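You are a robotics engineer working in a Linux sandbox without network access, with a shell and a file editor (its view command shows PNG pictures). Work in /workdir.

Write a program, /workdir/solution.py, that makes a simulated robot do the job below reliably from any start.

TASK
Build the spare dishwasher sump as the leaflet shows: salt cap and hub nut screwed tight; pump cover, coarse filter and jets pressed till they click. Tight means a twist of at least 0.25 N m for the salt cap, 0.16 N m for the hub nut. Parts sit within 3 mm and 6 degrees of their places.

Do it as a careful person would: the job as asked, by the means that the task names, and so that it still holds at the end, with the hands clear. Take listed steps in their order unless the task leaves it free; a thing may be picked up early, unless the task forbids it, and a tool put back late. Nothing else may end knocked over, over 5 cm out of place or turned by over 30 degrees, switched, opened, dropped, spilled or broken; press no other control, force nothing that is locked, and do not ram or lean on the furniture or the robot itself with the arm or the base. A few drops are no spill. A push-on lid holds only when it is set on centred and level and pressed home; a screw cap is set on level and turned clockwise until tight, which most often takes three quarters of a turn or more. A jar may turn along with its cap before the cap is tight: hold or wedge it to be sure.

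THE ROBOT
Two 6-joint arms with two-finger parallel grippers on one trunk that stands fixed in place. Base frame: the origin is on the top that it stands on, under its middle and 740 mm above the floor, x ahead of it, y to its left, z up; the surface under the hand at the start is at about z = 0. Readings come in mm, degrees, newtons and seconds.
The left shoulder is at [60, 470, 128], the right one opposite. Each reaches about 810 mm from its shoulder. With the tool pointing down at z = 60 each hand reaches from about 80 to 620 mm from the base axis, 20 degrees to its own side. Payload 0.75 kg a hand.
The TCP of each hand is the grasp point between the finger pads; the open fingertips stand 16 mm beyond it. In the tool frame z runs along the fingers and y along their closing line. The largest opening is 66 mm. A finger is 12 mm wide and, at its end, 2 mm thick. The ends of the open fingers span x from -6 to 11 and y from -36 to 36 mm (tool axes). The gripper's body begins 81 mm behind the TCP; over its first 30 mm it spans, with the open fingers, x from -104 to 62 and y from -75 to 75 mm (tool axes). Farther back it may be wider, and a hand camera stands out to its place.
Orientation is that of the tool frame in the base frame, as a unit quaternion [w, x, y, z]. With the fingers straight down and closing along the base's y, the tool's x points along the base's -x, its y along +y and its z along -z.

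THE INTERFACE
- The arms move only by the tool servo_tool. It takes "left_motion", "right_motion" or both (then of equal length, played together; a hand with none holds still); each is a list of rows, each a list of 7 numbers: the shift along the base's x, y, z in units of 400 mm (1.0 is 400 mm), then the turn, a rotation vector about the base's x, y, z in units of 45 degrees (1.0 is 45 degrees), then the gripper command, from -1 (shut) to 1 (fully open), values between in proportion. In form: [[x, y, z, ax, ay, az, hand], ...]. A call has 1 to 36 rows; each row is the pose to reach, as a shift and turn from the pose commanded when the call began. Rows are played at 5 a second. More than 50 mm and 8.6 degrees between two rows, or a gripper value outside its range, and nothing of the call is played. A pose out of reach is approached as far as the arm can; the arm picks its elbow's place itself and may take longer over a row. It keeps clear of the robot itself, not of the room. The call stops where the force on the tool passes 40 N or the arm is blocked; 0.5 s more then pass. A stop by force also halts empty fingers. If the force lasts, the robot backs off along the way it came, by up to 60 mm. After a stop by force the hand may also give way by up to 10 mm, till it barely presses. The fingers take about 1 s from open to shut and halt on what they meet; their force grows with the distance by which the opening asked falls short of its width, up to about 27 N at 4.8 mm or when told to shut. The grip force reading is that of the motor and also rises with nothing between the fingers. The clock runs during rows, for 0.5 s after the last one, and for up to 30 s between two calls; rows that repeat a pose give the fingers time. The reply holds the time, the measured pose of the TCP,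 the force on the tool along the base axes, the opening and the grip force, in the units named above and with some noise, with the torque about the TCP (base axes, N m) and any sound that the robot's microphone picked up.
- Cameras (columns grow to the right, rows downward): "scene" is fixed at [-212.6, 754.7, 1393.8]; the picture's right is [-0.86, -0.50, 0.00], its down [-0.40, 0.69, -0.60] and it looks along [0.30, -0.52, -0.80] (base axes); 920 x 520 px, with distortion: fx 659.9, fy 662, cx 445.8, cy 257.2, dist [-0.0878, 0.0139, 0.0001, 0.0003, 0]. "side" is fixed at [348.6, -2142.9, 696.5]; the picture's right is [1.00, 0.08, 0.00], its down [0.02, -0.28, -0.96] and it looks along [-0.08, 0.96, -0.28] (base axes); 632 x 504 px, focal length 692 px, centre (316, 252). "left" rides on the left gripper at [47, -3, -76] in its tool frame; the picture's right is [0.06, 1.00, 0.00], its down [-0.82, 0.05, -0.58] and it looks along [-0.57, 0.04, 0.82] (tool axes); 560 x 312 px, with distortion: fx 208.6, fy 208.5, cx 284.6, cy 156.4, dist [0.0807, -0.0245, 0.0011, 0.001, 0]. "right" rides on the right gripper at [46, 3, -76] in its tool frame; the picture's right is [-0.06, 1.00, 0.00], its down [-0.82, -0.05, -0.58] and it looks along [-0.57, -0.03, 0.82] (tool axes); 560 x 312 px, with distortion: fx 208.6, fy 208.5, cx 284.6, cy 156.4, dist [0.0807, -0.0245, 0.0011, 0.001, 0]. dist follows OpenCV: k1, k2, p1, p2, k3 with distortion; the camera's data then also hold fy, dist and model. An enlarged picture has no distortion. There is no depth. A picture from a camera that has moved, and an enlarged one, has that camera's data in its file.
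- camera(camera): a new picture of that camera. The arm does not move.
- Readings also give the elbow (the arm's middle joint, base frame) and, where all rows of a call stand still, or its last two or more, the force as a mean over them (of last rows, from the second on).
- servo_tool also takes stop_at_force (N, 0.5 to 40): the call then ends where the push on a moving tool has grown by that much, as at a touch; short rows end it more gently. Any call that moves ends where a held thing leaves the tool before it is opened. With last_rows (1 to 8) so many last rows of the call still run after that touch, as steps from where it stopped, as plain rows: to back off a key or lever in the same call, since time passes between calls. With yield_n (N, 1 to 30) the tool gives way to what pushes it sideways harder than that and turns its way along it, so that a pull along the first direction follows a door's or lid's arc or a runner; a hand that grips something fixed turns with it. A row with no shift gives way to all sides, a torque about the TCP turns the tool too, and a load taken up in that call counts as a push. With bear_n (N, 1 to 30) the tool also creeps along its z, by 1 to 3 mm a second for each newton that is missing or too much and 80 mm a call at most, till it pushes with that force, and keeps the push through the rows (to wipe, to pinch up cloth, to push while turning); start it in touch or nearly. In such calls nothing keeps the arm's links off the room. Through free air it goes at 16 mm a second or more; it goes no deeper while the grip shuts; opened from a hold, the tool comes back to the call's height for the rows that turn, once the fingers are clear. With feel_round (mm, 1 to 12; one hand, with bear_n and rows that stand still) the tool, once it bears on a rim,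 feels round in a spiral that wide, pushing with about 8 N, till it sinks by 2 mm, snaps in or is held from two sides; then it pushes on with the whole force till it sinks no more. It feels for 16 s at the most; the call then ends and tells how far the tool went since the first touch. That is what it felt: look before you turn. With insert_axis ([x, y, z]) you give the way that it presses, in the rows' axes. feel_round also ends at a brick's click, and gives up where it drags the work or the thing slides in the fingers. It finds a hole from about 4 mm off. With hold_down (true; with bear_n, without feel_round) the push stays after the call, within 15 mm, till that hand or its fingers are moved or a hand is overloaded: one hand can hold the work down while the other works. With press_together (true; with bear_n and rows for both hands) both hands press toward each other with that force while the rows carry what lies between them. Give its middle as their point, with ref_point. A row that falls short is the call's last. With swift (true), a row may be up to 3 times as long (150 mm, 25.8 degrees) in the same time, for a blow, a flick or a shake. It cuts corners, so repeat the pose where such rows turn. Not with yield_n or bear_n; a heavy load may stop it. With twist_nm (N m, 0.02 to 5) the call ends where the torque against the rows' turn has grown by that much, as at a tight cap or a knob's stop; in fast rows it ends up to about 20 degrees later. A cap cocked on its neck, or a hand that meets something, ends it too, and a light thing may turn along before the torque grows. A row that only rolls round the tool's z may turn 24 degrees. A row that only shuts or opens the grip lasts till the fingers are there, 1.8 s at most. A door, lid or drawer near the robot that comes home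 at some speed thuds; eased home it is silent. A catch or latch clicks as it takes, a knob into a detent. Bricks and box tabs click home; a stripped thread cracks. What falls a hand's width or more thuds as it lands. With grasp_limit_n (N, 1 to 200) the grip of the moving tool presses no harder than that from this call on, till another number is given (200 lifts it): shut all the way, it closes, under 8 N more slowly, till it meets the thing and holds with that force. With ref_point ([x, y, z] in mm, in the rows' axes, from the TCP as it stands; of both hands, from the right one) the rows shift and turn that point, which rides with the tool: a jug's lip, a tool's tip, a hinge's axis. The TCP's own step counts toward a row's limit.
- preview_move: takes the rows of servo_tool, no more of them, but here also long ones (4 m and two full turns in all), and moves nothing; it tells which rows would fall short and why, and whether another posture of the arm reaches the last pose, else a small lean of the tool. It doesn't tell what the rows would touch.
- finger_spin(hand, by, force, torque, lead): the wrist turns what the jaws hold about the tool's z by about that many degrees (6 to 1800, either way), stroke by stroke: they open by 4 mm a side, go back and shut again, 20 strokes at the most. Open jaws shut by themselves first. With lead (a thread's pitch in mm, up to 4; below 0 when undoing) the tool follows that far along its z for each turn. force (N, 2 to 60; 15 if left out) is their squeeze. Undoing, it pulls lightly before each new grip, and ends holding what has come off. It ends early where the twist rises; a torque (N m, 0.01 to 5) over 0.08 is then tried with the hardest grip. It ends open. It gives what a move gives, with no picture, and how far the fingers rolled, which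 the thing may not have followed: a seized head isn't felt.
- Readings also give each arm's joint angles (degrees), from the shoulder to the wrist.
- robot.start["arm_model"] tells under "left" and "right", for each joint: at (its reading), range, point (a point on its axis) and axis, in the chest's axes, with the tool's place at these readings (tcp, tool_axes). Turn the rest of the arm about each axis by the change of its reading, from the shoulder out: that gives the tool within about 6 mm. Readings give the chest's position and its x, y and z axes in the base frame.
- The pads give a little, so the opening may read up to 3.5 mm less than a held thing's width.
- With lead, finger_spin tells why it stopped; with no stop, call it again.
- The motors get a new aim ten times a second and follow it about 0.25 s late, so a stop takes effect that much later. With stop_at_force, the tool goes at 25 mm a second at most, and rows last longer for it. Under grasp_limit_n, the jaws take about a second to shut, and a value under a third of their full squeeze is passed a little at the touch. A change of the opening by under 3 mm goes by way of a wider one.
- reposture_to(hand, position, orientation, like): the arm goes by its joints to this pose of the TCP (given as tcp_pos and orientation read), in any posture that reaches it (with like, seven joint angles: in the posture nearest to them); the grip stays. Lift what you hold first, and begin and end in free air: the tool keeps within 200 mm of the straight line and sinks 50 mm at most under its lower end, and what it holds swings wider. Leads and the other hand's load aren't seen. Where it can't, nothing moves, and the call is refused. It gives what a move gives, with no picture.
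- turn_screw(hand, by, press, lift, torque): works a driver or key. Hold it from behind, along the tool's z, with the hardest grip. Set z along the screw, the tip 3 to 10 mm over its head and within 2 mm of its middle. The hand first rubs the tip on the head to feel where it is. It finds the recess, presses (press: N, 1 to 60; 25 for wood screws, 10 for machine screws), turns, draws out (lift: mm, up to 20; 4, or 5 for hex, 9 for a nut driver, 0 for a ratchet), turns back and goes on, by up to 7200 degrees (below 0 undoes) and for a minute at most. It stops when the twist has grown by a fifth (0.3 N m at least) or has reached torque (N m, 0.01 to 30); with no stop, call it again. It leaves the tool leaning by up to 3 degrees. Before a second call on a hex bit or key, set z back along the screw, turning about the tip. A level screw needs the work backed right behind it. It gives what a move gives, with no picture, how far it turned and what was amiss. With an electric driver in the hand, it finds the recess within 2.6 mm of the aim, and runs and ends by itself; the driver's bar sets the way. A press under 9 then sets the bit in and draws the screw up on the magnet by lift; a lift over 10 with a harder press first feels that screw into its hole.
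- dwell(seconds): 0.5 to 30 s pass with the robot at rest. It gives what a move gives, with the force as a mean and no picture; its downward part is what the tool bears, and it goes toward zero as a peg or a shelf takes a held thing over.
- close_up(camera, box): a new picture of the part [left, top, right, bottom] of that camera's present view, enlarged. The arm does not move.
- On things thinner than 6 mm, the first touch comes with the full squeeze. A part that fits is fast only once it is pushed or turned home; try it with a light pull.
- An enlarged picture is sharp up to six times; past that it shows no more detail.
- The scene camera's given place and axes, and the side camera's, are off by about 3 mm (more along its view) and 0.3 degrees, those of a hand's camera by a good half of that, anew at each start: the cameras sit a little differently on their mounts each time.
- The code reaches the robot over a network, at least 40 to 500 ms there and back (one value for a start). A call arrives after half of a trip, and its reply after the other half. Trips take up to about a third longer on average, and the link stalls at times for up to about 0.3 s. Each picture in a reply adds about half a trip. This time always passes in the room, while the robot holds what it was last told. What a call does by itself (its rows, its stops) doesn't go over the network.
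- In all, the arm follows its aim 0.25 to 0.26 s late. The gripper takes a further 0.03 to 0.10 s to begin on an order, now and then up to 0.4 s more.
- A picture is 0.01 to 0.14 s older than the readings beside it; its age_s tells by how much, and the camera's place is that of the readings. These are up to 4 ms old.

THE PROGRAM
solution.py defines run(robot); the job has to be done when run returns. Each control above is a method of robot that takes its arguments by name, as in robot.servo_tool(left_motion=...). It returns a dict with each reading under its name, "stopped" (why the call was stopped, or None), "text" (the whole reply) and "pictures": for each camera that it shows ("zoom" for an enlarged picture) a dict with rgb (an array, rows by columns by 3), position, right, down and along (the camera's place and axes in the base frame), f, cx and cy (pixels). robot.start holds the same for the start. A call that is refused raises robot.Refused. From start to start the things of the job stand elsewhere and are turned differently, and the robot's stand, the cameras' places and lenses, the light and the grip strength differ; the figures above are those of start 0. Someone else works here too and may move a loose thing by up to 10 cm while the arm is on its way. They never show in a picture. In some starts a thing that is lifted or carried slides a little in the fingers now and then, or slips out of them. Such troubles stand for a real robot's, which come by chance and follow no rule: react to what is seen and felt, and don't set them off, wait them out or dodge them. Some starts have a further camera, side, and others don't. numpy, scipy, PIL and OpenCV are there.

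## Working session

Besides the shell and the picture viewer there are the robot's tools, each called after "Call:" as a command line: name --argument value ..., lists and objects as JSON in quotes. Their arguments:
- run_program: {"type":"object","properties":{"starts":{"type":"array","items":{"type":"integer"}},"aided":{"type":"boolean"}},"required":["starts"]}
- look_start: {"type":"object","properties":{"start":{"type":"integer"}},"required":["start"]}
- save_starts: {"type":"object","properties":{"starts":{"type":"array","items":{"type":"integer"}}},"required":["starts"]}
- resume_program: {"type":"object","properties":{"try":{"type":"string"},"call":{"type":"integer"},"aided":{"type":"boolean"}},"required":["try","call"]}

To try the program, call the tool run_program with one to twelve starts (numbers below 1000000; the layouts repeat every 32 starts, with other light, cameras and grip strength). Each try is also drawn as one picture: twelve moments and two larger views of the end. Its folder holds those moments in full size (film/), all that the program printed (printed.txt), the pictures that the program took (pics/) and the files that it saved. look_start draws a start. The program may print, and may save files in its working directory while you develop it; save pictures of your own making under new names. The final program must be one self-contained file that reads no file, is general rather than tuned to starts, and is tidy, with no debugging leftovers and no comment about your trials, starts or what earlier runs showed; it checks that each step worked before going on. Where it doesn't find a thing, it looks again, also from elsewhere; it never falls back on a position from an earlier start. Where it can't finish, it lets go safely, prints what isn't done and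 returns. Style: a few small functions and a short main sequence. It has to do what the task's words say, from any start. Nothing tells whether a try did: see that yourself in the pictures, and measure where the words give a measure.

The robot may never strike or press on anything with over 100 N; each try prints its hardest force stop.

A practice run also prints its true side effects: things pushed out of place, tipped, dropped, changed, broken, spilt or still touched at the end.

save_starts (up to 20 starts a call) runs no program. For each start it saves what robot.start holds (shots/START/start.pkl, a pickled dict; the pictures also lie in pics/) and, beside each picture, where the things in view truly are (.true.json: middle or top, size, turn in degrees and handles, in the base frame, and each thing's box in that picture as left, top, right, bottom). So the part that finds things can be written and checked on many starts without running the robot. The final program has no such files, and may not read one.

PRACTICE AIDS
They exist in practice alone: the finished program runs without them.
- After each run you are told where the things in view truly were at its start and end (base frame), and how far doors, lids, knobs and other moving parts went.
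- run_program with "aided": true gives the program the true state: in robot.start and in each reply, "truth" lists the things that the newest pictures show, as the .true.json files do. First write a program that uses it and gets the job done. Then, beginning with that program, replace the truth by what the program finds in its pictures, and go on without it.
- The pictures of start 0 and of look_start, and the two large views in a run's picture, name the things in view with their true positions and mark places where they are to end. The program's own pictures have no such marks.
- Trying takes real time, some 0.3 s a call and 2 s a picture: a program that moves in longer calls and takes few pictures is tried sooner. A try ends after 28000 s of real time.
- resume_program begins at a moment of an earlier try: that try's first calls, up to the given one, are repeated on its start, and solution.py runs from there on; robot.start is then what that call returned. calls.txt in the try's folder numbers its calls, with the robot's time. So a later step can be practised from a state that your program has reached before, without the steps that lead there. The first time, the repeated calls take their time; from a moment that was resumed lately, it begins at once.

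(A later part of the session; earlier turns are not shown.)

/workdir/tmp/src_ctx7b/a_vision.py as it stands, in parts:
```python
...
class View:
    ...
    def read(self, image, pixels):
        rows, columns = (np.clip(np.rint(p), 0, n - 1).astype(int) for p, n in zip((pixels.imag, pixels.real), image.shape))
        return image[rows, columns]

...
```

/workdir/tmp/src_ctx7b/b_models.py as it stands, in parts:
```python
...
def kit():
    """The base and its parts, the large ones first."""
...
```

Call:
run_program --starts '[128,129,130,131,132,133,134,135,136,137,138,139]'

```text
start 128: the program ran to its end; ended at 1513 s after 952 calls; force stops 0; side effects: none; picture: runs/023_start128/film.png
truly, at the start (base frame, mm): sump base middle [351.0, -92.0, 66.0], turned -90.0 degrees; pump impeller middle [228.0, -295.0, 14.0], turned -71.0 degrees; fine filter middle [230.0, 163.0, 25.0], turned -88.0 degrees; flat sieve middle [354.0, 150.0, 8.0], turned -102.0 degrees; salt seal middle [441.0, -299.0, 4.0], turned -91.0 degrees; thrust ring middle [298.0, -280.0, 5.0], turned -74.0 degrees; spray arm middle [196.0, -109.0, 12.0], turned -81.0 degrees; hub washer middle [348.0, -296.0, 4.0], turned -93.0 degrees; pump cover middle [154.0, -332.0, 14.0], turned -126.0 degrees; coarse filter middle [116.0, 119.0, 32.0], turned -127.0 degrees; salt cap middle [461.0, -387.0, 10.0], turned -68.0 degrees; hub nut middle [451.0, 107.0, 10.0], turned -90.0 degrees; blue jet middle [244.0, -375.0, 8.0], turned -107.0 degrees; blue jet middle [393.0, -433.0, 8.0], turned -54.0 degrees; blue jet middle [317.0, -344.0, 8.0], turned -78.0 degrees; blue jet middle [333.0, -420.0, 8.0], turned -54.0 degrees
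truly, at the end (base frame, mm): sump base middle [350.0, -92.0, 66.0], turned -90.0 degrees; pump impeller middle [305.0, -167.0, 24.0], turned -101.0 degrees; fine filter middle [333.0, -7.0, 35.0], turned -91.0 degrees; flat sieve middle [333.0, -8.0, 48.0], turned -116.0 degrees; salt seal middle [395.0, -187.0, 44.0], turned -91.0 degrees; spray arm middle [352.0, -92.0, 103.0], turned -90.0 degrees; hub washer middle [351.0, -92.0, 113.0], turned 87.0 degrees; pump cover middle [305.0, -167.0, 47.0], turned -142.0 degrees; coarse filter middle [333.0, -7.0, 46.0], turned 95.0 degrees; salt cap middle [395.0, -187.0, 58.0], turned -44.0 degrees; hub nut middle [351.0, -92.0, 128.0], turned -129.0 degrees; blue jet middle [351.0, -142.0, 115.0], turned -62.0 degrees; blue jet middle [352.0, -42.0, 115.0], turned -17.0 degrees; blue jet middle [351.0, -177.0, 115.0], turned -18.0 degrees; blue jet middle [352.0, -7.0, 115.0], turned -158.0 degrees; orange jet middle [352.0, 28.0, 115.0], turned 143.0 degrees
calls 952 cpu 314

start 129: the program ran to its end; ended at 1933 s after 988 calls; force stops 0; side effects: none; picture: runs/023_start129/film.png
truly, at the start (base frame, mm): sump base middle [376.0, -88.0, 66.0], turned -85.0 degrees; pump impeller middle [170.0, -280.0, 14.0], turned -87.0 degrees; fine filter middle [180.0, 96.0, 25.0], turned -71.0 degrees; flat sieve middle [342.0, 166.0, 8.0], turned -105.0 degrees; salt seal middle [431.0, -288.0, 4.0], turned -89.0 degrees; thrust ring middle [275.0, -280.0, 5.0], turned -87.0 degrees; spray arm middle [188.0, -96.0, 12.0], turned -106.0 degrees; hub washer middle [327.0, -276.0, 4.0], turned -103.0 degrees; pump cover middle [191.0, -355.0, 14.0], turned -73.0 degrees; coarse filter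 middle [180.0, 221.0, 32.0], turned -93.0 degrees; salt cap middle [491.0, -381.0, 10.0], turned -127.0 degrees; hub nut middle [447.0, 98.0, 10.0], turned -86.0 degrees; blue jet middle [274.0, -349.0, 8.0], turned -98.0 degrees; blue jet middle [257.0, -384.0, 8.0], turned -98.0 degrees; blue jet middle [330.0, -346.0, 8.0], turned -77.0 degrees; blue jet middle [319.0, -391.0, 8.0], turned -55.0 degrees
truly, at the end (base frame, mm): sump base middle [373.0, -91.0, 66.0], turned -86.0 degrees; pump impeller middle [335.0, -169.0, 24.0], turned -128.0 degrees; fine filter middle [349.0, -9.0, 35.0], turned 78.0 degrees; flat sieve middle [349.0, -8.0, 48.0], turned -101.0 degrees; salt seal middle [426.0, -183.0, 44.0], turned -113.0 degrees; spray arm middle [375.0, -91.0, 103.0], turned -86.0 degrees; hub washer middle [375.0, -91.0, 113.0], turned -145.0 degrees; pump cover middle [335.0, -169.0, 47.0], turned -69.0 degrees; coarse filter middle [349.0, -9.0, 46.0], turned 77.0 degrees; salt cap middle [426.0, -182.0, 58.0], turned -114.0 degrees; hub nut middle [375.0, -91.0, 128.0], turned -97.0 degrees; blue jet middle [382.0, -176.0, 115.0], turned -48.0 degrees; blue jet middle [371.0, -41.0, 115.0], turned -62.0 degrees; blue jet middle [379.0, -141.0, 115.0], turned -30.0 degrees; blue jet middle [369.0, -6.0, 115.0], turned -170.0 degrees; orange jet middle [366.0, 29.0, 115.0], turned 146.0 degrees
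Trying again: the fine filter did not go home.
calls 988 cpu 303

start 130: the program ran to its end; ended at 1071 s after 567 calls; force stops 0; side effects: none; picture: runs/023_start130/film.png
truly, at the start (base frame, mm): sump base middle [372.0, -94.0, 66.0], turned -86.0 degrees; pump impeller middle [217.0, -257.0, 14.0], turned -115.0 degrees; fine filter middle [185.0, 139.0, 25.0], turned -126.0 degrees; flat sieve middle [332.0, 143.0, 8.0], turned -95.0 degrees; salt seal middle [435.0, -309.0, 4.0], turned -101.0 degrees; thrust ring middle [309.0, -299.0, 5.0], turned -87.0 degrees; spray arm middle [166.0, -71.0, 12.0], turned -78.0 degrees; hub washer middle [365.0, -299.0, 4.0], turned -87.0 degrees; pump cover middle [141.0, -250.0, 14.0], turned -87.0 degrees; coarse filter middle [205.0, 227.0, 32.0], turned -78.0 degrees; salt cap middle [456.0, -417.0, 10.0], turned -101.0 degrees; hub nut middle [453.0, 105.0, 10.0], turned -106.0 degrees; blue jet middle [184.0, -311.0, 8.0], turned -102.0 degrees; blue jet middle [216.0, -400.0, 8.0], turned -76.0 degrees; blue jet middle [252.0, -371.0, 8.0], turned -121.0 degrees; blue jet middle [295.0, -411.0, 8.0], turned -99.0 degrees
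truly, at the end (base frame, mm): sump base middle [371.0, -95.0, 66.0], turned -87.0 degrees; pump impeller middle [330.0, -171.0, 24.0], turned -158.0 degrees; fine filter middle [348.0, -11.0, 35.0], turned 102.0 degrees; flat sieve middle [349.0, -11.0, 48.0], turned 28.0 degrees; salt seal middle [421.0, -187.0, 44.0], turned -98.0 degrees; thrust ring middle [373.0, -94.0, 87.0], turned -70.0 degrees; spray arm middle [256.0, -57.0, 12.0], turned -82.0 degrees; hub washer middle [365.0, -299.0, 4.0], turned -87.0 degrees; pump cover middle [330.0, -172.0, 47.0], turned -114.0 degrees; coarse filter middle [348.0, -11.0, 46.0], turned 56.0 degrees; salt cap middle [421.0, -187.0, 58.0], turned -90.0 degrees; hub nut middle [453.0, 105.0, 10.0], turned -106.0 degrees; blue jet middle [184.0, -311.0, 8.0], turned -102.0 degrees; blue jet middle [216.0, -400.0, 8.0], turned -76.0 degrees; blue jet middle [252.0, -371.0, 8.0], turned -121.0 degrees; blue jet middle [295.0, -411.0, 8.0], turned -99.0 degrees
Trying again: the right hand was stopped on its way to [161. -78. 188.].
Trying again: the fingers did not get round the spray arm.
Trying again: the fingers did not get round the spray arm.
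Trying again: the fingers did not get round the spray arm.
Trying again: the fingers did not get round the spray arm.
Trying again: the fingers did not get round the spray arm.
Trying again: the fingers did not get round the spray arm.
Trying again: the fingers did not get round the spray arm.
Trying again: the fingers did not get round the spray arm.
Trying again: the fingers did not get round the spray arm.
Stopped: the spray arm could not be put in its place. Not fitted: spray arm, hub washer, hub nut, orange jet, blue jet, blue jet, blue jet, blue jet, orange jet.
calls 567 cpu 230

start 131: the program ran to its end; ended at 1655 s after 925 calls; force stops 0; side effects: none; picture: runs/023_start131/film.png
truly, at the start (base frame, mm): sump base middle [361.0, -80.0, 66.0], turned -89.0 degrees; pump impeller middle [230.0, -339.0, 14.0], turned -92.0 degrees; fine filter middle [126.0, 67.0, 25.0], turned -117.0 degrees; flat sieve middle [350.0, 206.0, 8.0], turned -99.0 degrees; salt seal middle [434.0, -281.0, 4.0], turned -87.0 degrees; thrust ring middle [314.0, -271.0, 5.0], turned -69.0 degrees; spray arm middle [166.0, -122.0, 12.0], turned -89.0 degrees; hub washer middle [366.0, -259.0, 4.0], turned -92.0 degrees; pump cover middle [115.0, -317.0, 14.0], turned -62.0 degrees; coarse filter middle [211.0, 193.0, 32.0], turned -81.0 degrees; salt cap middle [501.0, -377.0, 10.0], turned -63.0 degrees; hub nut middle [450.0, 157.0, 10.0], turned -128.0 degrees; blue jet middle [282.0, -320.0, 8.0], turned -85.0 degrees; blue jet middle [178.0, -368.0, 8.0], turned -110.0 degrees; blue jet middle [262.0, -284.0, 8.0], turned -90.0 degrees; blue jet middle [300.0, -366.0, 8.0], turned -113.0 degrees
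truly, at the end (base frame, mm): sump base middle [360.0, -82.0, 66.0], turned -89.0 degrees; pump impeller middle [316.0, -157.0, 24.0], turned -123.0 degrees; fine filter middle [340.0, 4.0, 35.0], turned -134.0 degrees; flat sieve middle [340.0, 3.0, 48.0], turned -114.0 degrees; salt seal middle [406.0, -176.0, 44.0], turned -101.0 degrees; thrust ring middle [361.0, -82.0, 87.0], turned -98.0 degrees; spray arm middle [361.0, -82.0, 103.0], turned -88.0 degrees; hub washer middle [361.0, -82.0, 113.0], turned -119.0 degrees; pump cover middle [316.0, -157.0, 47.0], turned -91.0 degrees; coarse filter middle [340.0, 4.0, 46.0], turned 174.0 degrees; salt cap middle [406.0, -177.0, 58.0], turned -38.0 degrees; hub nut middle [361.0, -82.0, 128.0], turned -165.0 degrees; blue jet middle [359.0, -33.0, 115.0], turned -35.0 degrees; blue jet middle [358.0, 2.0, 115.0], turned 117.0 degrees; blue jet middle [364.0, -167.0, 115.0], turned -120.0 degrees; blue jet middle [363.0, -132.0, 115.0], turned -69.0 degrees
calls 925 cpu 314

start 132: the program ran to its end; ended at 1506 s after 914 calls; force stops 0; side effects: none; picture: runs/023_start132/film.png
truly, at the start (base frame, mm): sump base middle [383.0, -95.0, 66.0], turned -91.0 degrees; pump impeller middle [232.0, -279.0, 14.0], turned -57.0 degrees; fine filter middle [160.0, 84.0, 25.0], turned -79.0 degrees; flat sieve middle [350.0, 183.0, 8.0], turned -106.0 degrees; salt seal middle [433.0, -288.0, 4.0], turned -80.0 degrees; thrust ring middle [318.0, -286.0, 5.0], turned -95.0 degrees; spray arm middle [244.0, -69.0, 12.0], turned -96.0 degrees; hub washer middle [372.0, -294.0, 4.0], turned -93.0 degrees; pump cover middle [142.0, -260.0, 14.0], turned -101.0 degrees; coarse filter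 middle [216.0, 207.0, 32.0], turned -59.0 degrees; salt cap middle [489.0, -374.0, 10.0], turned -101.0 degrees; hub nut middle [457.0, 139.0, 10.0], turned -86.0 degrees; blue jet middle [287.0, -347.0, 8.0], turned -82.0 degrees; blue jet middle [237.0, -344.0, 8.0], turned -110.0 degrees; blue jet middle [417.0, -353.0, 8.0], turned -86.0 degrees; blue jet middle [277.0, -402.0, 8.0], turned -72.0 degrees
truly, at the end (base frame, mm): sump base middle [380.0, -98.0, 66.0], turned -91.0 degrees; pump impeller middle [334.0, -172.0, 24.0], turned -88.0 degrees; fine filter middle [363.0, -13.0, 35.0], turned -151.0 degrees; flat sieve middle [362.0, -13.0, 48.0], turned 43.0 degrees; salt seal middle [423.0, -194.0, 44.0], turned -112.0 degrees; thrust ring middle [382.0, -98.0, 87.0], turned -171.0 degrees; spray arm middle [382.0, -98.0, 103.0], turned -89.0 degrees; hub washer middle [382.0, -98.0, 113.0], turned 12.0 degrees; pump cover middle [334.0, -172.0, 47.0], turned -132.0 degrees; coarse filter middle [363.0, -13.0, 46.0], turned 164.0 degrees; salt cap middle [424.0, -194.0, 58.0], turned -79.0 degrees; hub nut middle [382.0, -98.0, 128.0], turned -180.0 degrees; blue jet middle [383.0, -183.0, 115.0], turned -37.0 degrees; blue jet middle [383.0, -148.0, 115.0], turned -64.0 degrees; blue jet middle [381.0, -13.0, 115.0], turned -174.0 degrees; blue jet middle [381.0, -48.0, 115.0], turned -12.0 degrees
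calls 914 cpu 324

start 133: the program ran to its end; ended at 1498 s after 945 calls; force stops 0; side effects: none; picture: runs/023_start133/film.png
truly, at the start (base frame, mm): sump base middle [336.0, -81.0, 66.0], turned -90.0 degrees; pump impeller middle [216.0, -311.0, 14.0], turned -120.0 degrees; fine filter middle [210.0, 146.0, 25.0], turned -89.0 degrees; flat sieve middle [406.0, 195.0, 8.0], turned -80.0 degrees; salt seal middle [430.0, -284.0, 4.0], turned -98.0 degrees; thrust ring middle [280.0, -286.0, 5.0], turned -87.0 degrees; spray arm middle [161.0, -68.0, 12.0], turned -88.0 degrees; hub washer middle [454.0, -209.0, 4.0], turned -98.0 degrees; pump cover middle [128.0, -330.0, 14.0], turned -69.0 degrees; coarse filter middle [281.0, 228.0, 32.0], turned -65.0 degrees; salt cap middle [487.0, -376.0, 10.0], turned -78.0 degrees; hub nut middle [455.0, 82.0, 10.0], turned -90.0 degrees; blue jet middle [165.0, -231.0, 8.0], turned -100.0 degrees; blue jet middle [417.0, -366.0, 8.0], turned -129.0 degrees; blue jet middle [339.0, -319.0, 8.0], turned -103.0 degrees; blue jet middle [292.0, -421.0, 8.0], turned -73.0 degrees
truly, at the end (base frame, mm): sump base middle [333.0, -83.0, 66.0], turned -91.0 degrees; pump impeller middle [288.0, -158.0, 24.0], turned -76.0 degrees; fine filter middle [315.0, 3.0, 35.0], turned -91.0 degrees; flat sieve middle [315.0, 4.0, 48.0], turned -112.0 degrees; salt seal middle [378.0, -178.0, 44.0], turned -99.0 degrees; thrust ring middle [334.0, -84.0, 87.0], turned -73.0 degrees; spray arm middle [334.0, -83.0, 103.0], turned -91.0 degrees; hub washer middle [334.0, -83.0, 113.0], turned 117.0 degrees; pump cover middle [287.0, -158.0, 47.0], turned -70.0 degrees; coarse filter middle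 [315.0, 3.0, 46.0], turned -66.0 degrees; salt cap middle [377.0, -179.0, 58.0], turned -55.0 degrees; hub nut middle [334.0, -83.0, 128.0], turned 144.0 degrees; blue jet middle [332.0, -168.0, 115.0], turned -84.0 degrees; blue jet middle [336.0, 2.0, 115.0], turned 124.0 degrees; blue jet middle [333.0, -133.0, 115.0], turned -60.0 degrees; blue jet middle [335.0, -33.0, 115.0], turned -28.0 degrees
calls 945 cpu 313

start 134: the program ran to its end; ended at 34 s after 13 calls; force stops 0; side effects: none; picture: runs/023_start134/film.png
truly, at the start (base frame, mm): sump base middle [329.0, -83.0, 66.0], turned -90.0 degrees; pump impeller middle [200.0, -296.0, 14.0], turned -85.0 degrees; fine filter middle [196.0, 92.0, 25.0], turned -84.0 degrees; flat sieve middle [358.0, 184.0, 8.0], turned -101.0 degrees; salt seal middle [425.0, -274.0, 4.0], turned -88.0 degrees; thrust ring middle [302.0, -282.0, 5.0], turned -85.0 degrees; spray arm middle [189.0, -91.0, 12.0], turned -94.0 degrees; hub washer middle [446.0, -184.0, 4.0], turned -92.0 degrees; pump cover middle [178.0, -371.0, 14.0], turned -79.0 degrees; coarse filter middle [228.0, 208.0, 32.0], turned -94.0 degrees; salt cap middle [520.0, -395.0, 10.0], turned -94.0 degrees; hub nut middle [460.0, 103.0, 10.0], turned -87.0 degrees; blue jet middle [246.0, -376.0, 8.0], turned -88.0 degrees; blue jet middle [269.0, -329.0, 8.0], turned -67.0 degrees; blue jet middle [366.0, -296.0, 8.0], turned -70.0 degrees; blue jet middle [319.0, -337.0, 8.0], turned -103.0 degrees
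truly, at the end (base frame, mm): sump base middle [329.0, -83.0, 66.0], turned -90.0 degrees; pump impeller middle [200.0, -296.0, 14.0], turned -85.0 degrees; fine filter middle [196.0, 92.0, 25.0], turned -84.0 degrees; flat sieve middle [358.0, 184.0, 8.0], turned -101.0 degrees; salt seal middle [425.0, -274.0, 4.0], turned -88.0 degrees; thrust ring middle [302.0, -282.0, 5.0], turned -85.0 degrees; spray arm middle [189.0, -91.0, 12.0], turned -94.0 degrees; hub washer middle [446.0, -184.0, 4.0], turned -92.0 degrees; pump cover middle [178.0, -371.0, 14.0], turned -79.0 degrees; coarse filter middle [228.0, 208.0, 32.0], turned -94.0 degrees; salt cap middle [520.0, -395.0, 10.0], turned -94.0 degrees; hub nut middle [460.0, 103.0, 10.0], turned -87.0 degrees; blue jet middle [246.0, -376.0, 8.0], turned -88.0 degrees; blue jet middle [269.0, -329.0, 8.0], turned -67.0 degrees; blue jet middle [366.0, -296.0, 8.0], turned -70.0 degrees; blue jet middle [319.0, -337.0, 8.0], turned -103.0 degrees
Stopped: the base was not found. Not fitted: pump impeller, pump cover, fine filter, flat sieve, coarse filter, salt seal, salt cap, thrust ring, spray arm, hub washer, hub nut, orange jet, blue jet, blue jet, blue jet, blue jet, orange jet.
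calls 13 cpu 40

start 135: the program ran to its end; ended at 1608 s after 1008 calls; force stops 0; side effects: none; picture: runs/023_start135/film.png
truly, at the start (base frame, mm): sump base middle [368.0, -95.0, 66.0], turned -86.0 degrees; pump impeller middle [222.0, -276.0, 14.0], turned -67.0 degrees; fine filter middle [227.0, 117.0, 25.0], turned -95.0 degrees; flat sieve middle [382.0, 196.0, 8.0], turned -76.0 degrees; salt seal middle [445.0, -290.0, 4.0], turned -90.0 degrees; thrust ring middle [286.0, -293.0, 5.0], turned -86.0 degrees; spray arm middle [163.0, -92.0, 12.0], turned -87.0 degrees; hub washer middle [375.0, -289.0, 4.0], turned -83.0 degrees; pump cover middle [86.0, -315.0, 14.0], turned -128.0 degrees; coarse filter middle [125.0, 110.0, 32.0], turned -108.0 degrees; salt cap middle [558.0, -372.0, 10.0], turned -90.0 degrees; hub nut middle [360.0, 91.0, 10.0], turned -102.0 degrees; blue jet middle [331.0, -295.0, 8.0], turned -72.0 degrees; blue jet middle [156.0, -372.0, 8.0], turned -81.0 degrees; blue jet middle [204.0, -330.0, 8.0], turned -99.0 degrees; blue jet middle [308.0, -423.0, 8.0], turned -68.0 degrees
truly, at the end (base frame, mm): sump base middle [366.0, -98.0, 66.0], turned -86.0 degrees; pump impeller middle [325.0, -175.0, 24.0], turned -93.0 degrees; fine filter middle [341.0, -15.0, 35.0], turned 60.0 degrees; flat sieve middle [341.0, -15.0, 48.0], turned 137.0 degrees; salt seal middle [417.0, -190.0, 44.0], turned -12.0 degrees; thrust ring middle [367.0, -97.0, 87.0], turned -83.0 degrees; spray arm middle [366.0, -98.0, 103.0], turned -87.0 degrees; hub washer middle [366.0, -98.0, 113.0], turned 42.0 degrees; pump cover middle [326.0, -176.0, 47.0], turned -154.0 degrees; coarse filter middle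 [341.0, -15.0, 46.0], turned 150.0 degrees; salt cap middle [417.0, -190.0, 58.0], turned 67.0 degrees; hub nut middle [367.0, -98.0, 128.0], turned -106.0 degrees; blue jet middle [371.0, -183.0, 115.0], turned -26.0 degrees; blue jet middle [362.0, -13.0, 115.0], turned 148.0 degrees; blue jet middle [369.0, -148.0, 115.0], turned -67.0 degrees; blue jet middle [364.0, -48.0, 115.0], turned -20.0 degrees
Trying again: the left hand was stopped on its way to [127. 134. 335.].
Trying again: the right hand has no free way to [131. 112. 125.].
calls 1008 cpu 355

start 136: the program ran to its end; ended at 1634 s after 987 calls; force stops 0; side effects: none; picture: runs/023_start136/film.png
truly, at the start (base frame, mm): sump base middle [363.0, -95.0, 66.0], turned -93.0 degrees; pump impeller middle [223.0, -280.0, 14.0], turned -102.0 degrees; fine filter middle [234.0, 160.0, 25.0], turned -89.0 degrees; flat sieve middle [362.0, 170.0, 8.0], turned -103.0 degrees; salt seal middle [433.0, -319.0, 4.0], turned -81.0 degrees; thrust ring middle [310.0, -283.0, 5.0], turned -93.0 degrees; spray arm middle [194.0, -88.0, 12.0], turned -75.0 degrees; hub washer middle [358.0, -301.0, 4.0], turned -89.0 degrees; pump cover middle [161.0, -366.0, 14.0], turned -78.0 degrees; coarse filter middle [92.0, 90.0, 32.0], turned -100.0 degrees; salt cap middle [523.0, -386.0, 10.0], turned -75.0 degrees; hub nut middle [458.0, 139.0, 10.0], turned -95.0 degrees; blue jet middle [228.0, -341.0, 8.0], turned -74.0 degrees; blue jet middle [231.0, -395.0, 8.0], turned -110.0 degrees; blue jet middle [296.0, -336.0, 8.0], turned -75.0 degrees; blue jet middle [284.0, -391.0, 8.0], turned -87.0 degrees
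truly, at the end (base frame, mm): sump base middle [358.0, -101.0, 66.0], turned -94.0 degrees; pump impeller middle [308.0, -172.0, 24.0], turned -61.0 degrees; fine filter middle [347.0, -14.0, 35.0], turned 74.0 degrees; flat sieve middle [347.0, -13.0, 48.0], turned 1.0 degrees; salt seal middle [397.0, -199.0, 44.0], turned -84.0 degrees; thrust ring middle [360.0, -101.0, 87.0], turned 39.0 degrees; spray arm middle [360.0, -101.0, 103.0], turned -94.0 degrees; hub washer middle [360.0, -101.0, 113.0], turned 22.0 degrees; pump cover middle [308.0, -172.0, 47.0], turned -37.0 degrees; coarse filter middle [347.0, -14.0, 46.0], turned 76.0 degrees; salt cap middle [396.0, -199.0, 58.0], turned 24.0 degrees; hub nut middle [360.0, -101.0, 128.0], turned -120.0 degrees; blue jet middle [363.0, -51.0, 115.0], turned -59.0 degrees; blue jet middle [355.0, -186.0, 115.0], turned -69.0 degrees; blue jet middle [357.0, -151.0, 115.0], turned -33.0 degrees; blue jet middle [365.0, -16.0, 115.0], turned 165.0 degrees
Trying again: the flat sieve did not go home.
Trying again: the hub nut is not where it was.
calls 987 cpu 348

start 137: the program ran to its end; ended at 1528 s after 982 calls; force stops 0; side effects: none; picture: runs/023_start137/film.png
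truly, at the start (base frame, mm): sump base middle [386.0, -87.0, 66.0], turned -88.0 degrees; pump impeller middle [165.0, -279.0, 14.0], turned -70.0 degrees; fine filter middle [139.0, 91.0, 25.0], turned -114.0 degrees; flat sieve middle [352.0, 192.0, 8.0], turned -70.0 degrees; salt seal middle [447.0, -329.0, 4.0], turned -91.0 degrees; thrust ring middle [310.0, -280.0, 5.0], turned -99.0 degrees; spray arm middle [247.0, -72.0, 12.0], turned -86.0 degrees; hub washer middle [363.0, -285.0, 4.0], turned -90.0 degrees; pump cover middle [91.0, -282.0, 14.0], turned -77.0 degrees; coarse filter middle [183.0, 213.0, 32.0], turned -72.0 degrees; salt cap middle [463.0, -418.0, 10.0], turned -84.0 degrees; hub nut middle [455.0, 100.0, 10.0], turned -90.0 degrees; blue jet middle [259.0, -250.0, 8.0], turned -87.0 degrees; blue jet middle [253.0, -301.0, 8.0], turned -119.0 degrees; blue jet middle [237.0, -350.0, 8.0], turned -63.0 degrees; blue jet middle [449.0, -269.0, 8.0], turned -104.0 degrees
truly, at the end (base frame, mm): sump base middle [384.0, -89.0, 66.0], turned -89.0 degrees; pump impeller middle [341.0, -165.0, 24.0], turned -114.0 degrees; fine filter middle [364.0, -5.0, 35.0], turned 25.0 degrees; flat sieve middle [365.0, -5.0, 48.0], turned 141.0 degrees; salt seal middle [431.0, -183.0, 44.0], turned -119.0 degrees; spray arm middle [386.0, -89.0, 103.0], turned -89.0 degrees; hub washer middle [386.0, -89.0, 113.0], turned 32.0 degrees; pump cover middle [341.0, -165.0, 47.0], turned -106.0 degrees; coarse filter middle [364.0, -5.0, 46.0], turned 51.0 degrees; salt cap middle [432.0, -183.0, 58.0], turned -74.0 degrees; hub nut middle [385.0, -89.0, 128.0], turned -92.0 degrees; blue jet middle [387.0, -174.0, 115.0], turned -72.0 degrees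; blue jet middle [385.0, -39.0, 115.0], turned 116.0 degrees; blue jet middle [386.0, -139.0, 115.0], turned -18.0 degrees; blue jet middle [385.0, -4.0, 115.0], turned -104.0 degrees; orange jet middle [384.0, 31.0, 115.0], turned -148.0 degrees
calls 982 cpu 344

start 138: the program ran to its end; ended at 1656 s after 969 calls; force stops 0; side effects: none; picture: runs/023_start138/film.png
truly, at the start (base frame, mm): sump base middle [351.0, -83.0, 66.0], turned -86.0 degrees; pump impeller middle [210.0, -275.0, 14.0], turned -67.0 degrees; fine filter middle [197.0, 138.0, 25.0], turned -90.0 degrees; flat sieve middle [337.0, 183.0, 8.0], turned -107.0 degrees; salt seal middle [435.0, -293.0, 4.0], turned -79.0 degrees; thrust ring middle [290.0, -288.0, 5.0], turned -84.0 degrees; spray arm middle [189.0, -67.0, 12.0], turned -94.0 degrees; hub washer middle [368.0, -280.0, 4.0], turned -88.0 degrees; pump cover middle [130.0, -265.0, 14.0], turned -101.0 degrees; coarse filter middle [109.0, 136.0, 32.0], turned -56.0 degrees; salt cap middle [509.0, -385.0, 10.0], turned -56.0 degrees; hub nut middle [439.0, 145.0, 10.0], turned -102.0 degrees; blue jet middle [267.0, -334.0, 8.0], turned -104.0 degrees; blue jet middle [377.0, -420.0, 8.0], turned -94.0 degrees; blue jet middle [439.0, -357.0, 8.0], turned -83.0 degrees; blue jet middle [303.0, -415.0, 8.0], turned -82.0 degrees
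truly, at the end (base frame, mm): sump base middle [350.0, -84.0, 66.0], turned -87.0 degrees; pump impeller middle [310.0, -161.0, 24.0], turned -107.0 degrees; fine filter middle [325.0, 0.0, 35.0], turned -91.0 degrees; flat sieve middle [325.0, 0.0, 48.0], turned -119.0 degrees; salt seal middle [399.0, -176.0, 44.0], turned -91.0 degrees; thrust ring middle [351.0, -84.0, 87.0], turned -80.0 degrees; spray arm middle [351.0, -84.0, 103.0], turned -87.0 degrees; hub washer middle [351.0, -84.0, 113.0], turned 80.0 degrees; pump cover middle [309.0, -162.0, 47.0], turned -126.0 degrees; coarse filter middle [325.0, 0.0, 46.0], turned -99.0 degrees; salt cap middle [400.0, -177.0, 58.0], turned -30.0 degrees; hub nut middle [351.0, -84.0, 128.0], turned -162.0 degrees; blue jet middle [353.0, -134.0, 115.0], turned -56.0 degrees; blue jet middle [348.0, -34.0, 115.0], turned -49.0 degrees; blue jet middle [346.0, 0.0, 115.0], turned 176.0 degrees; blue jet middle [355.0, -169.0, 115.0], turned -33.0 degrees
calls 969 cpu 316

start 139: the program ran to its end; ended at 1855 s after 1055 calls; force stops 0; side effects: none; picture: runs/023_start139/film.png
truly, at the start (base frame, mm): sump base middle [382.0, -80.0, 66.0], turned -88.0 degrees; pump impeller middle [200.0, -279.0, 14.0], turned -67.0 degrees; fine filter middle [231.0, 125.0, 25.0], turned -73.0 degrees; flat sieve middle [360.0, 145.0, 8.0], turned -94.0 degrees; salt seal middle [433.0, -292.0, 4.0], turned -90.0 degrees; thrust ring middle [282.0, -283.0, 5.0], turned -76.0 degrees; spray arm middle [221.0, -100.0, 12.0], turned -100.0 degrees; hub washer middle [357.0, -296.0, 4.0], turned -92.0 degrees; pump cover middle [168.0, -361.0, 14.0], turned -110.0 degrees; coarse filter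 middle [111.0, 86.0, 32.0], turned -96.0 degrees; salt cap middle [460.0, -412.0, 10.0], turned -100.0 degrees; hub nut middle [452.0, 137.0, 10.0], turned -70.0 degrees; blue jet middle [238.0, -359.0, 8.0], turned -93.0 degrees; blue jet middle [270.0, -402.0, 8.0], turned -63.0 degrees; blue jet middle [325.0, -350.0, 8.0], turned -84.0 degrees; blue jet middle [284.0, -328.0, 8.0], turned -77.0 degrees
truly, at the end (base frame, mm): sump base middle [380.0, -82.0, 66.0], turned -89.0 degrees; pump impeller middle [337.0, -158.0, 24.0], turned -81.0 degrees; fine filter middle [360.0, 2.0, 35.0], turned -72.0 degrees; flat sieve middle [361.0, 2.0, 48.0], turned -109.0 degrees; salt seal middle [426.0, -176.0, 44.0], turned -104.0 degrees; thrust ring middle [382.0, -82.0, 87.0], turned -87.0 degrees; spray arm middle [381.0, -83.0, 103.0], turned -90.0 degrees; hub washer middle [381.0, -83.0, 113.0], turned -157.0 degrees; pump cover middle [337.0, -158.0, 47.0], turned -81.0 degrees; coarse filter middle [360.0, 2.0, 46.0], turned 129.0 degrees; salt cap middle [427.0, -176.0, 58.0], turned -75.0 degrees; hub nut middle [381.0, -82.0, 128.0], turned -106.0 degrees; blue jet middle [381.0, -133.0, 115.0], turned -47.0 degrees; blue jet middle [381.0, -168.0, 115.0], turned -2.0 degrees; blue jet middle [381.0, 2.0, 115.0], turned 170.0 degrees; blue jet middle [381.0, -33.0, 115.0], turned 159.0 degrees
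Trying again: the pump impeller is not where it was.
Trying again: the pump impeller is not where it was.
Trying again: the pump cover is not where it was.
Trying again: the orange jet did not go home.
Trying again: the right hand was stopped on its way to [377.  43. 157.].
calls 1055 cpu 390
```

```bash
cd /workdir; grep -n -A60 "PLAN spray" runs/023_start130/say.txt | head -70 | cut -c1-260; ls runs/023_start134/pics
```

```text
100:[428] PLAN spray arm 0.7 right 0
101-[433] look43 spray arm [ 0.95  1.39 -1.26  0.    0.   -0.01] 0.67
102-[436] look36 spray arm [ 0.14 -0.5  -0.95  0.    0.    0.32] 0.63
103-[449] look33 spray arm [-0.1   0.37 -1.12  0.    0.   -0.12] 0.6
104-[452] STOPPED stopped in row 6 (right hand): the held thing left the tool; the commanded pose is now the measured one
105-[452] TROUBLE the right hand was stopped on its way to [161. -78. 188.]
106:[457] PLAN spray arm 159.8 right 12
107-[461] look43 spray arm [-0.68 -0.75 -0.89  0.    0.   -0.16] 0.64
108-[464] look36 spray arm [ 0.05  0.13 -0.48  0.    0.    0.02] 0.6
109-[466] look33 spray arm [-0.06 -0.04 -0.63  0.    0.    0.09] 0.61
110-[466] TROUBLE the fingers did not get round the spray arm
111:[467] PLAN spray arm 158.9 right -12
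112-[473] look43 spray arm [ 1.16  2.4  -1.28  0.    0.    0.21] 0.67
113-[476] look36 spray arm [-0.04 -0.03 -1.29  0.    0.   -0.17] 0.61
114-[478] look33 spray arm [-0.15 -0.34 -1.08  0.    0.   -0.09] 0.64
115-[478] TROUBLE the fingers did not get round the spray arm
116:[479] PLAN spray arm 214.2 right 12
117-[484] look43 spray arm [ 0.07 -0.55 -1.15  0.    0.    0.1 ] 0.68
118-[487] look36 spray arm [-0.31  0.34 -1.03  0.    0.   -0.12] 0.63
119-[489] look33 spray arm [ 0.1  -0.06 -1.14  0.    0.   -0.  ] 0.63
120-[489] TROUBLE the fingers did not get round the spray arm
121:[490] PLAN spray arm 230.4 right 12
122-[496] look43 spray arm [-0.91 -1.72 -0.88  0.    0.    0.07] 0.63
123-[499] look36 spray arm [-0.06 -0.15 -0.62  0.    0.    0.02] 0.62
124-[502] look33 spray arm [-0.07  0.02 -0.83  0.    0.   -0.1 ] 0.62
125-[502] TROUBLE the fingers did not get round the spray arm
126:[503] PLAN spray arm 142.8 left 0
127-[509] look43 spray arm [ 1.17  1.37 -1.32  0.    0.   -0.13] 0.61
128-[512] look36 spray arm [-0.3  -0.26 -1.22  0.    0.    0.14] 0.63
129-[514] look33 spray arm [ 0.13 -0.2  -1.57  0.    0.   -0.07] 0.61
130-[514] TROUBLE the fingers did not get round the spray arm
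131:[515] PLAN spray arm 240.2 right -12
132-[521] look43 spray arm [ 0.44  1.47 -1.25  0.    0.    0.25] 0.67
133-[524] look36 spray arm [ 0.08  0.09 -1.53  0.    0.    0.06] 0.64
134-[526] look33 spray arm [-0.02 -0.02 -1.35  0.    0.    0.03] 0.65
135-[526] TROUBLE the fingers did not get round the spray arm
136:[527] PLAN spray arm 271.3 right -12
137-[533] look43 spray arm [-1.2  -3.39 -1.16  0.    0.   -0.06] 0.6
138-[536] look36 spray arm [-0.28  0.1  -0.99  0.    0.   -0.15] 0.56
139-[538] look33 spray arm [-0.34 -0.23 -1.11  0.    0.    0.29] 0.56
140-[538] TROUBLE the fingers did not get round the spray arm
141:[539] PLAN spray arm 178.0 left 0
142-[545] look43 spray arm [ 1.23  2.34 -1.43  0.    0.   -0.4 ] 0.63
143-[548] look36 spray arm [ 0.15 -0.3  -1.4   0.    0.   -0.05] 0.6
144-[550] look33 spray arm [-0.29  0.06 -1.37  0.    0.    0.05] 0.6
145-[550] TROUBLE the fingers did not get round the spray arm
146:[551] PLAN spray arm 287.2 right 12
147-[557] look43 spray arm [ 0.42  0.78 -1.33  0.    0.    0.26] 0.69
148-[560] look36 spray arm [-0.03 -0.39 -1.1   0.    0.   -0.09] 0.63
149-[562] look33 spray arm [ 0.13  0.18 -1.17  0.    0.   -0.02] 0.62
150-[562] TROUBLE the fingers did not get round the spray arm
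151-[565] GAVE UP the spray arm could not be put in its place
000_left.json
000_left.png
000_right.json
000_right.png
000_scene.json
000_scene.png
000_side.json
000_side.png
006_zoom.json
006_zoom.png
007_zoom.json
007_zoom.png
008_zoom.json
008_zoom.png
009_zoom.json
009_zoom.png
011_zoom.json
011_zoom.png
012_zoom.json
012_zoom.png
013_zoom.json
013_zoom.png
015_zoom.json
015_zoom.png
016_zoom.json
016_zoom.png
```

View /workdir/runs/023_start130/film.png

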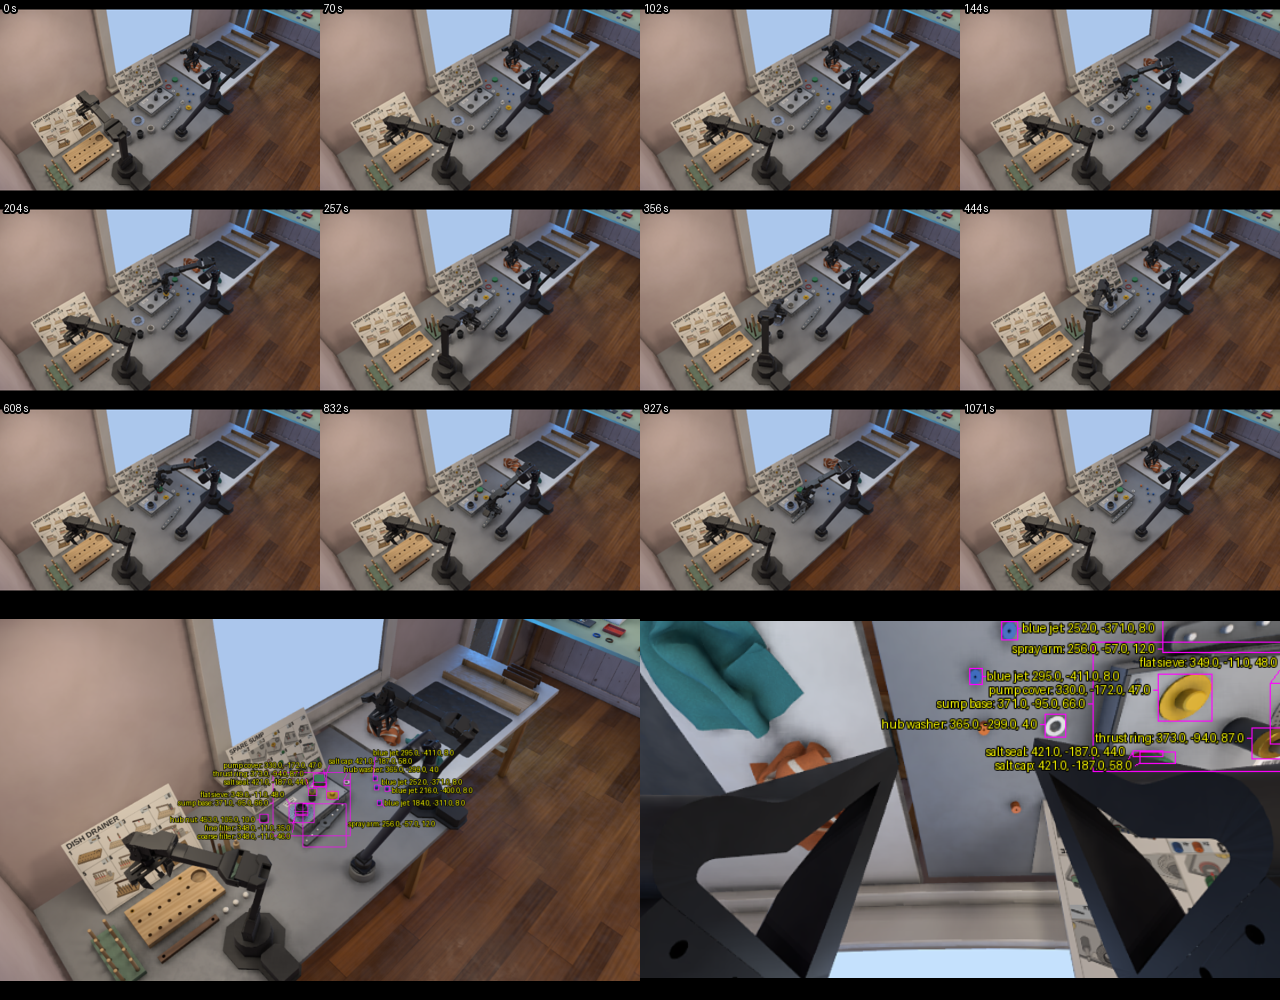

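```bash
cd /workdir && cat > tmp/t.py <<'E'
exec(open('/workdir/dev/lib.py').read())
for d in sorted(glob.glob('/workdir/runs/0[12]*/log.pkl')):
    p=d.split('/')[-2]
    if p<'016': continue
    D=pickle.load(open(d,'rb')); L=D['log']
    for i,l in enumerate(L):
        if l['r'].get('stopped') and 'twist' not in l['r']['stopped'] and 'torque' not in l['r']['stopped']:
            side='right' if 'right_motion' in l['kw'] else 'left'
            held=[kit()[k].name for k,(loc,c,f) in enumerate(l['before']['things'][:18]) if c is not None and c>=len(l['before']['things'])]
            print(p,l['n'],l['stack'][-4:-1],held,l['r']['stopped'][:70],l['r'][side+'_tcp_pos'],l['r'][side+'_finger_gap'],l['r'].get('heard'),len(l['kw'][side+'_motion']))
E
python3 tmp/t.py; grep -H "TROUBLE" runs/023_*/say.txt | grep -v start130 | cut -c1-150
```

```text
017_start35 108 ['persist', 'install', 'insert'] ['pump cover'] stopped in row 2 (right hand): it sank and bears again, or is held fro [318.2, -153.8, 62.2] 20.6 snap 2
017_start50 113 ['persist', 'install', 'insert'] ['pump cover'] stopped in row 2 (right hand): it sank and bears again, or is held fro [292.2, -147.5, 63.4] 20.1 snap 2
017_start50 903 ['pick', 'lower', 'go'] [] stopped in row 2 (right hand): the force on the tool passed its limit  [335.4, -267.7, 56.7] 35.0 None 2
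017_start50 911 ['pick', 'lower', 'go'] [] stopped in row 2 (right hand): the force on the tool passed its limit  [336.7, -268.2, 56.5] 32.0 None 2
017_start50 919 ['pick', 'lower', 'go'] [] stopped in row 2 (right hand): the force on the tool passed its limit  [337.5, -269.5, 56.1] 32.5 None 2
017_start50 926 ['fetch', 'pick', 'go'] [] stopped in row 3 (right hand): the force on the tool passed its limit  [336.7, -269.4, 55.9] 30.3 None 3
017_start50 933 ['fetch', 'pick', 'go'] [] stopped in row 3 (right hand): the force on the tool passed its limit  [336.9, -268.9, 55.9] 29.9 None 3
017_start50 941 ['pick', 'lower', 'go'] [] stopped in row 2 (right hand): the force on the tool passed its limit  [337.7, -270.2, 55.6] 34.4 None 2
017_start50 949 ['pick', 'lower', 'go'] [] stopped in row 2 (right hand): the force on the tool passed its limit  [334.2, -267.9, 56.1] 30.3 None 2
018_start65 190 ['persist', 'install', 'insert'] ['pump cover'] stopped in row 2 (right hand): it sank and bears again, or is held fro [336.9, -157.6, 62.0] 21.0 snap 2
018_start66 151 ['persist', 'install', 'insert'] ['fine filter'] stopped in row 2 (left hand): it sank and bears again, or is held from [342.1, -10.5, 71.7] 50.2 None 2
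018_start66 230 ['persist', 'install', 'insert'] ['flat sieve'] stopped in row 2 (left hand): it sank and bears again, or is held from [342.6, -10.8, 57.9] 57.1 None 2
018_start67 271 ['persist', 'install', 'insert'] ['pump cover'] stopped in row 2 (right hand): it sank and bears again, or is held fro [318.4, -153.8, 65.5] 20.6 snap 2
018_start70 320 ['persist', 'install', 'insert'] ['flat sieve'] stopped in row 2 (left hand): it sank and bears again, or is held from [311.2, -12.9, 60.1] 57.3 None 2
018_start71 178 ['persist', 'install', 'insert'] ['fine filter'] stopped in row 2 (left hand): it sank and bears again, or is held from [345.0, 2.0, 62.4] 50.4 None 2
018_start71 216 ['persist', 'install', 'insert'] ['flat sieve'] stopped in row 2 (left hand): it sank and bears again, or is held from [346.9, 3.3, 60.1] 57.3 None 2
018_start72 208 ['insert', 'travel', 'go'] ['flat sieve'] stopped in row 4 (left hand): the held thing left the tool; the comman [367.1, 173.0, 135.5] 0.1 None 4
018_start74 628 ['pick', 'lower', 'go'] [] stopped in row 2 (right hand): the force on the tool passed its limit  [332.3, -21.7, 120.4] 45.6 None 2
018_start75 184 ['persist', 'install', 'insert'] ['fine filter'] stopped in row 2 (left hand): it sank and bears again, or is held from [359.0, 0.2, 63.2] 50.0 None 2
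019_start76 93 ['persist', 'install', 'insert'] ['pump impeller'] stopped in row 2 (right hand): it sank and bears again, or is held fro [298.6, -166.9, 43.3] 13.9 None 2
019_start76 130 ['persist', 'install', 'insert'] ['pump cover'] stopped in row 2 (right hand): it sank and bears again, or is held fro [299.6, -167.6, 62.1] 20.4 snap 2
019_start76 295 ['persist', 'install', 'insert'] ['salt seal'] stopped in row 2 (right hand): it sank and bears again, or is held fro [389.0, -192.3, 58.2] 53.8 None 2
019_start77 69 ['persist', 'install', 'insert'] ['pump impeller'] stopped in row 2 (right hand): it sank and bears again, or is held fro [327.3, -151.8, 51.8] 13.8 None 2
019_start77 116 ['persist', 'install', 'insert'] ['pump cover'] stopped in row 2 (right hand): it sank and bears again, or is held fro [329.4, -150.5, 61.9] 20.6 snap 2
019_start78 74 ['persist', 'install', 'insert'] ['pump impeller'] stopped in row 2 (right hand): it sank and bears again, or is held fro [325.4, -158.5, 50.4] 13.9 None 2
019_start78 119 ['persist', 'install', 'insert'] ['pump cover'] stopped in row 2 (right hand): it sank and bears again, or is held fro [327.6, -156.7, 61.6] 20.5 snap 2
019_start79 171 ['persist', 'install', 'insert'] ['fine filter'] stopped in row 2 (left hand): it sank and bears again, or is held from [332.3, 2.9, 83.2] 50.9 None 2
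019_start80 69 ['persist', 'install', 'insert'] ['pump impeller'] stopped in row 2 (right hand): it sank and bears again, or is held fro [318.5, -164.2, 43.1] 13.8 None 2
019_start81 424 ['insert', 'travel', 'go'] ['thrust ring'] stopped in row 1 (right hand): the held thing left the tool; the comma [319.5, -300.9, 47.1] 0.0 None 6
019_start84 152 ['persist', 'install', 'insert'] ['fine filter'] stopped in row 2 (left hand): it sank and bears again, or is held from [333.7, -4.1, 61.5] 50.1 None 2
019_start86 169 ['persist', 'install', 'insert'] ['pump impeller'] stopped in row 2 (right hand): it sank and bears again, or is held fro [334.1, -156.9, 43.8] 14.0 None 2
019_start86 372 ['persist', 'install', 'insert'] ['salt seal'] stopped in row 2 (right hand): it sank and bears again, or is held fro [425.7, -184.3, 68.7] 53.9 None 2
020_start104 153 ['persist', 'install', 'insert'] ['fine filter'] stopped in row 2 (left hand): it sank and bears again, or is held from [349.7, -10.6, 63.5] 50.4 None 2
020_start89 154 ['persist', 'install', 'insert'] ['fine filter'] stopped in row 2 (left hand): it sank and bears again, or is held from [330.4, -9.2, 61.8] 50.5 None 2
020_start90 112 ['persist', 'install', 'insert'] ['pump cover'] stopped in row 2 (right hand): it sank and bears again, or is held fro [296.8, -155.2, 61.8] 20.4 snap 2
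020_start92 472 ['insert', 'travel', 'go'] ['spray arm'] stopped in row 6 (right hand): the held thing left the tool; the comma [168.1, -130.6, 183.6] 0.0 thud 6
023_start128 66 ['persist', 'install', 'insert'] ['pump impeller'] stopped in row 2 (right hand): it sank and bears again, or is held fro [315.0, -171.1, 45.0] 14.0 None 2
023_start128 234 ['persist', 'install', 'insert'] ['coarse filter'] stopped in row 2 (left hand): it sank and bears again, or is held from [325.5, -10.8, 80.5] 39.4 snap 2
023_start129 191 ['persist', 'install', 'insert'] ['fine filter'] stopped in row 2 (left hand): it sank and bears again, or is held from [351.3, -0.8, 74.8] 50.3 None 2
023_start130 155 ['persist', 'install', 'insert'] ['fine filter'] stopped in row 2 (left hand): it sank and bears again, or is held from [342.9, -9.1, 72.0] 49.9 None 2
023_start130 207 ['persist', 'install', 'insert'] ['flat sieve'] stopped in row 2 (left hand): it sank and bears again, or is held from [350.7, -10.9, 57.8] 57.4 None 2
023_start130 290 ['persist', 'install', 'insert'] ['salt seal'] stopped in row 2 (right hand): it sank and bears again, or is held fro [425.8, -177.5, 56.9] 54.5 None 2
023_start130 452 ['insert', 'travel', 'go'] ['spray arm'] stopped in row 6 (right hand): the held thing left the tool; the comma [162.0, -57.1, 188.7] 0.0 thud 6
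023_start131 110 ['persist', 'install', 'insert'] ['pump cover'] stopped in row 2 (right hand): it sank and bears again, or is held fro [318.9, -153.2, 65.1] 20.4 snap 2
023_start136 209 ['persist', 'install', 'insert'] ['flat sieve'] stopped in row 2 (left hand): it sank and bears again, or is held from [350.8, -8.2, 70.1] 57.3 None 2
runs/023_start129/say.txt:[176] TROUBLE the fine filter did not go home
runs/023_start135/say.txt:[241] TROUBLE the left hand was stopped on its way to [127. 134. 335.]
runs/023_start135/say.txt:[245] TROUBLE the right hand has no free way to [131. 112. 125.]
runs/023_start136/say.txt:[212] TROUBLE the flat sieve did not go home
runs/023_start136/say.txt:[563] TROUBLE the hub nut is not where it was
runs/023_start139/say.txt:[40] TROUBLE the pump impeller is not where it was
runs/023_start139/say.txt:[48] TROUBLE the pump impeller is not where it was
runs/023_start139/say.txt:[129] TROUBLE the pump cover is not where it was
runs/023_start139/say.txt:[988] TROUBLE the orange jet did not go home
runs/023_start139/say.txt:[989] TROUBLE the right hand was stopped on its way to [377.  43. 157.]
```

```bash
cd /workdir && python3 - <<'E'
import cv2,numpy as np
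F=['000_scene','006_zoom','007_zoom','008_zoom']
I=[cv2.imread(f'runs/023_start134/pics/{f}.png') for f in F]
cv2.imwrite('tmp/a.png',np.vstack([np.hstack(I[:2]),np.hstack(I[2:])]))
E
cat runs/023_start134/calls.txt | cut -c1-150
```

```text
1 1.2 s servo_tool
2 2.9 s servo_tool
3 4.0 s servo_tool
4 5.9 s servo_tool
5 6.1 s close_up
6 6.4 s close_up
7 6.6 s close_up
8 19.6 s close_up
9 19.8 s close_up
10 20.1 s close_up
11 33.3 s close_up
12 33.5 s close_up
13 33.8 s close_upTraceback (most recent call last):
  File "<stdin>", line 4, in <module>
    return _nx.concatenate(arrs, 1, dtype=dtype, casting=casting)
           ~~~~~~~~~~~~~~~^^^^^^^^^^^^^^^^^^^^^^^^^^^^^^^^^^^^^^^
ValueError: all the input array dimensions except for the concatenation axis must match exactly, but along dimension 0, the array at index 0 has size 520 and the array at index 1 has size 518
```

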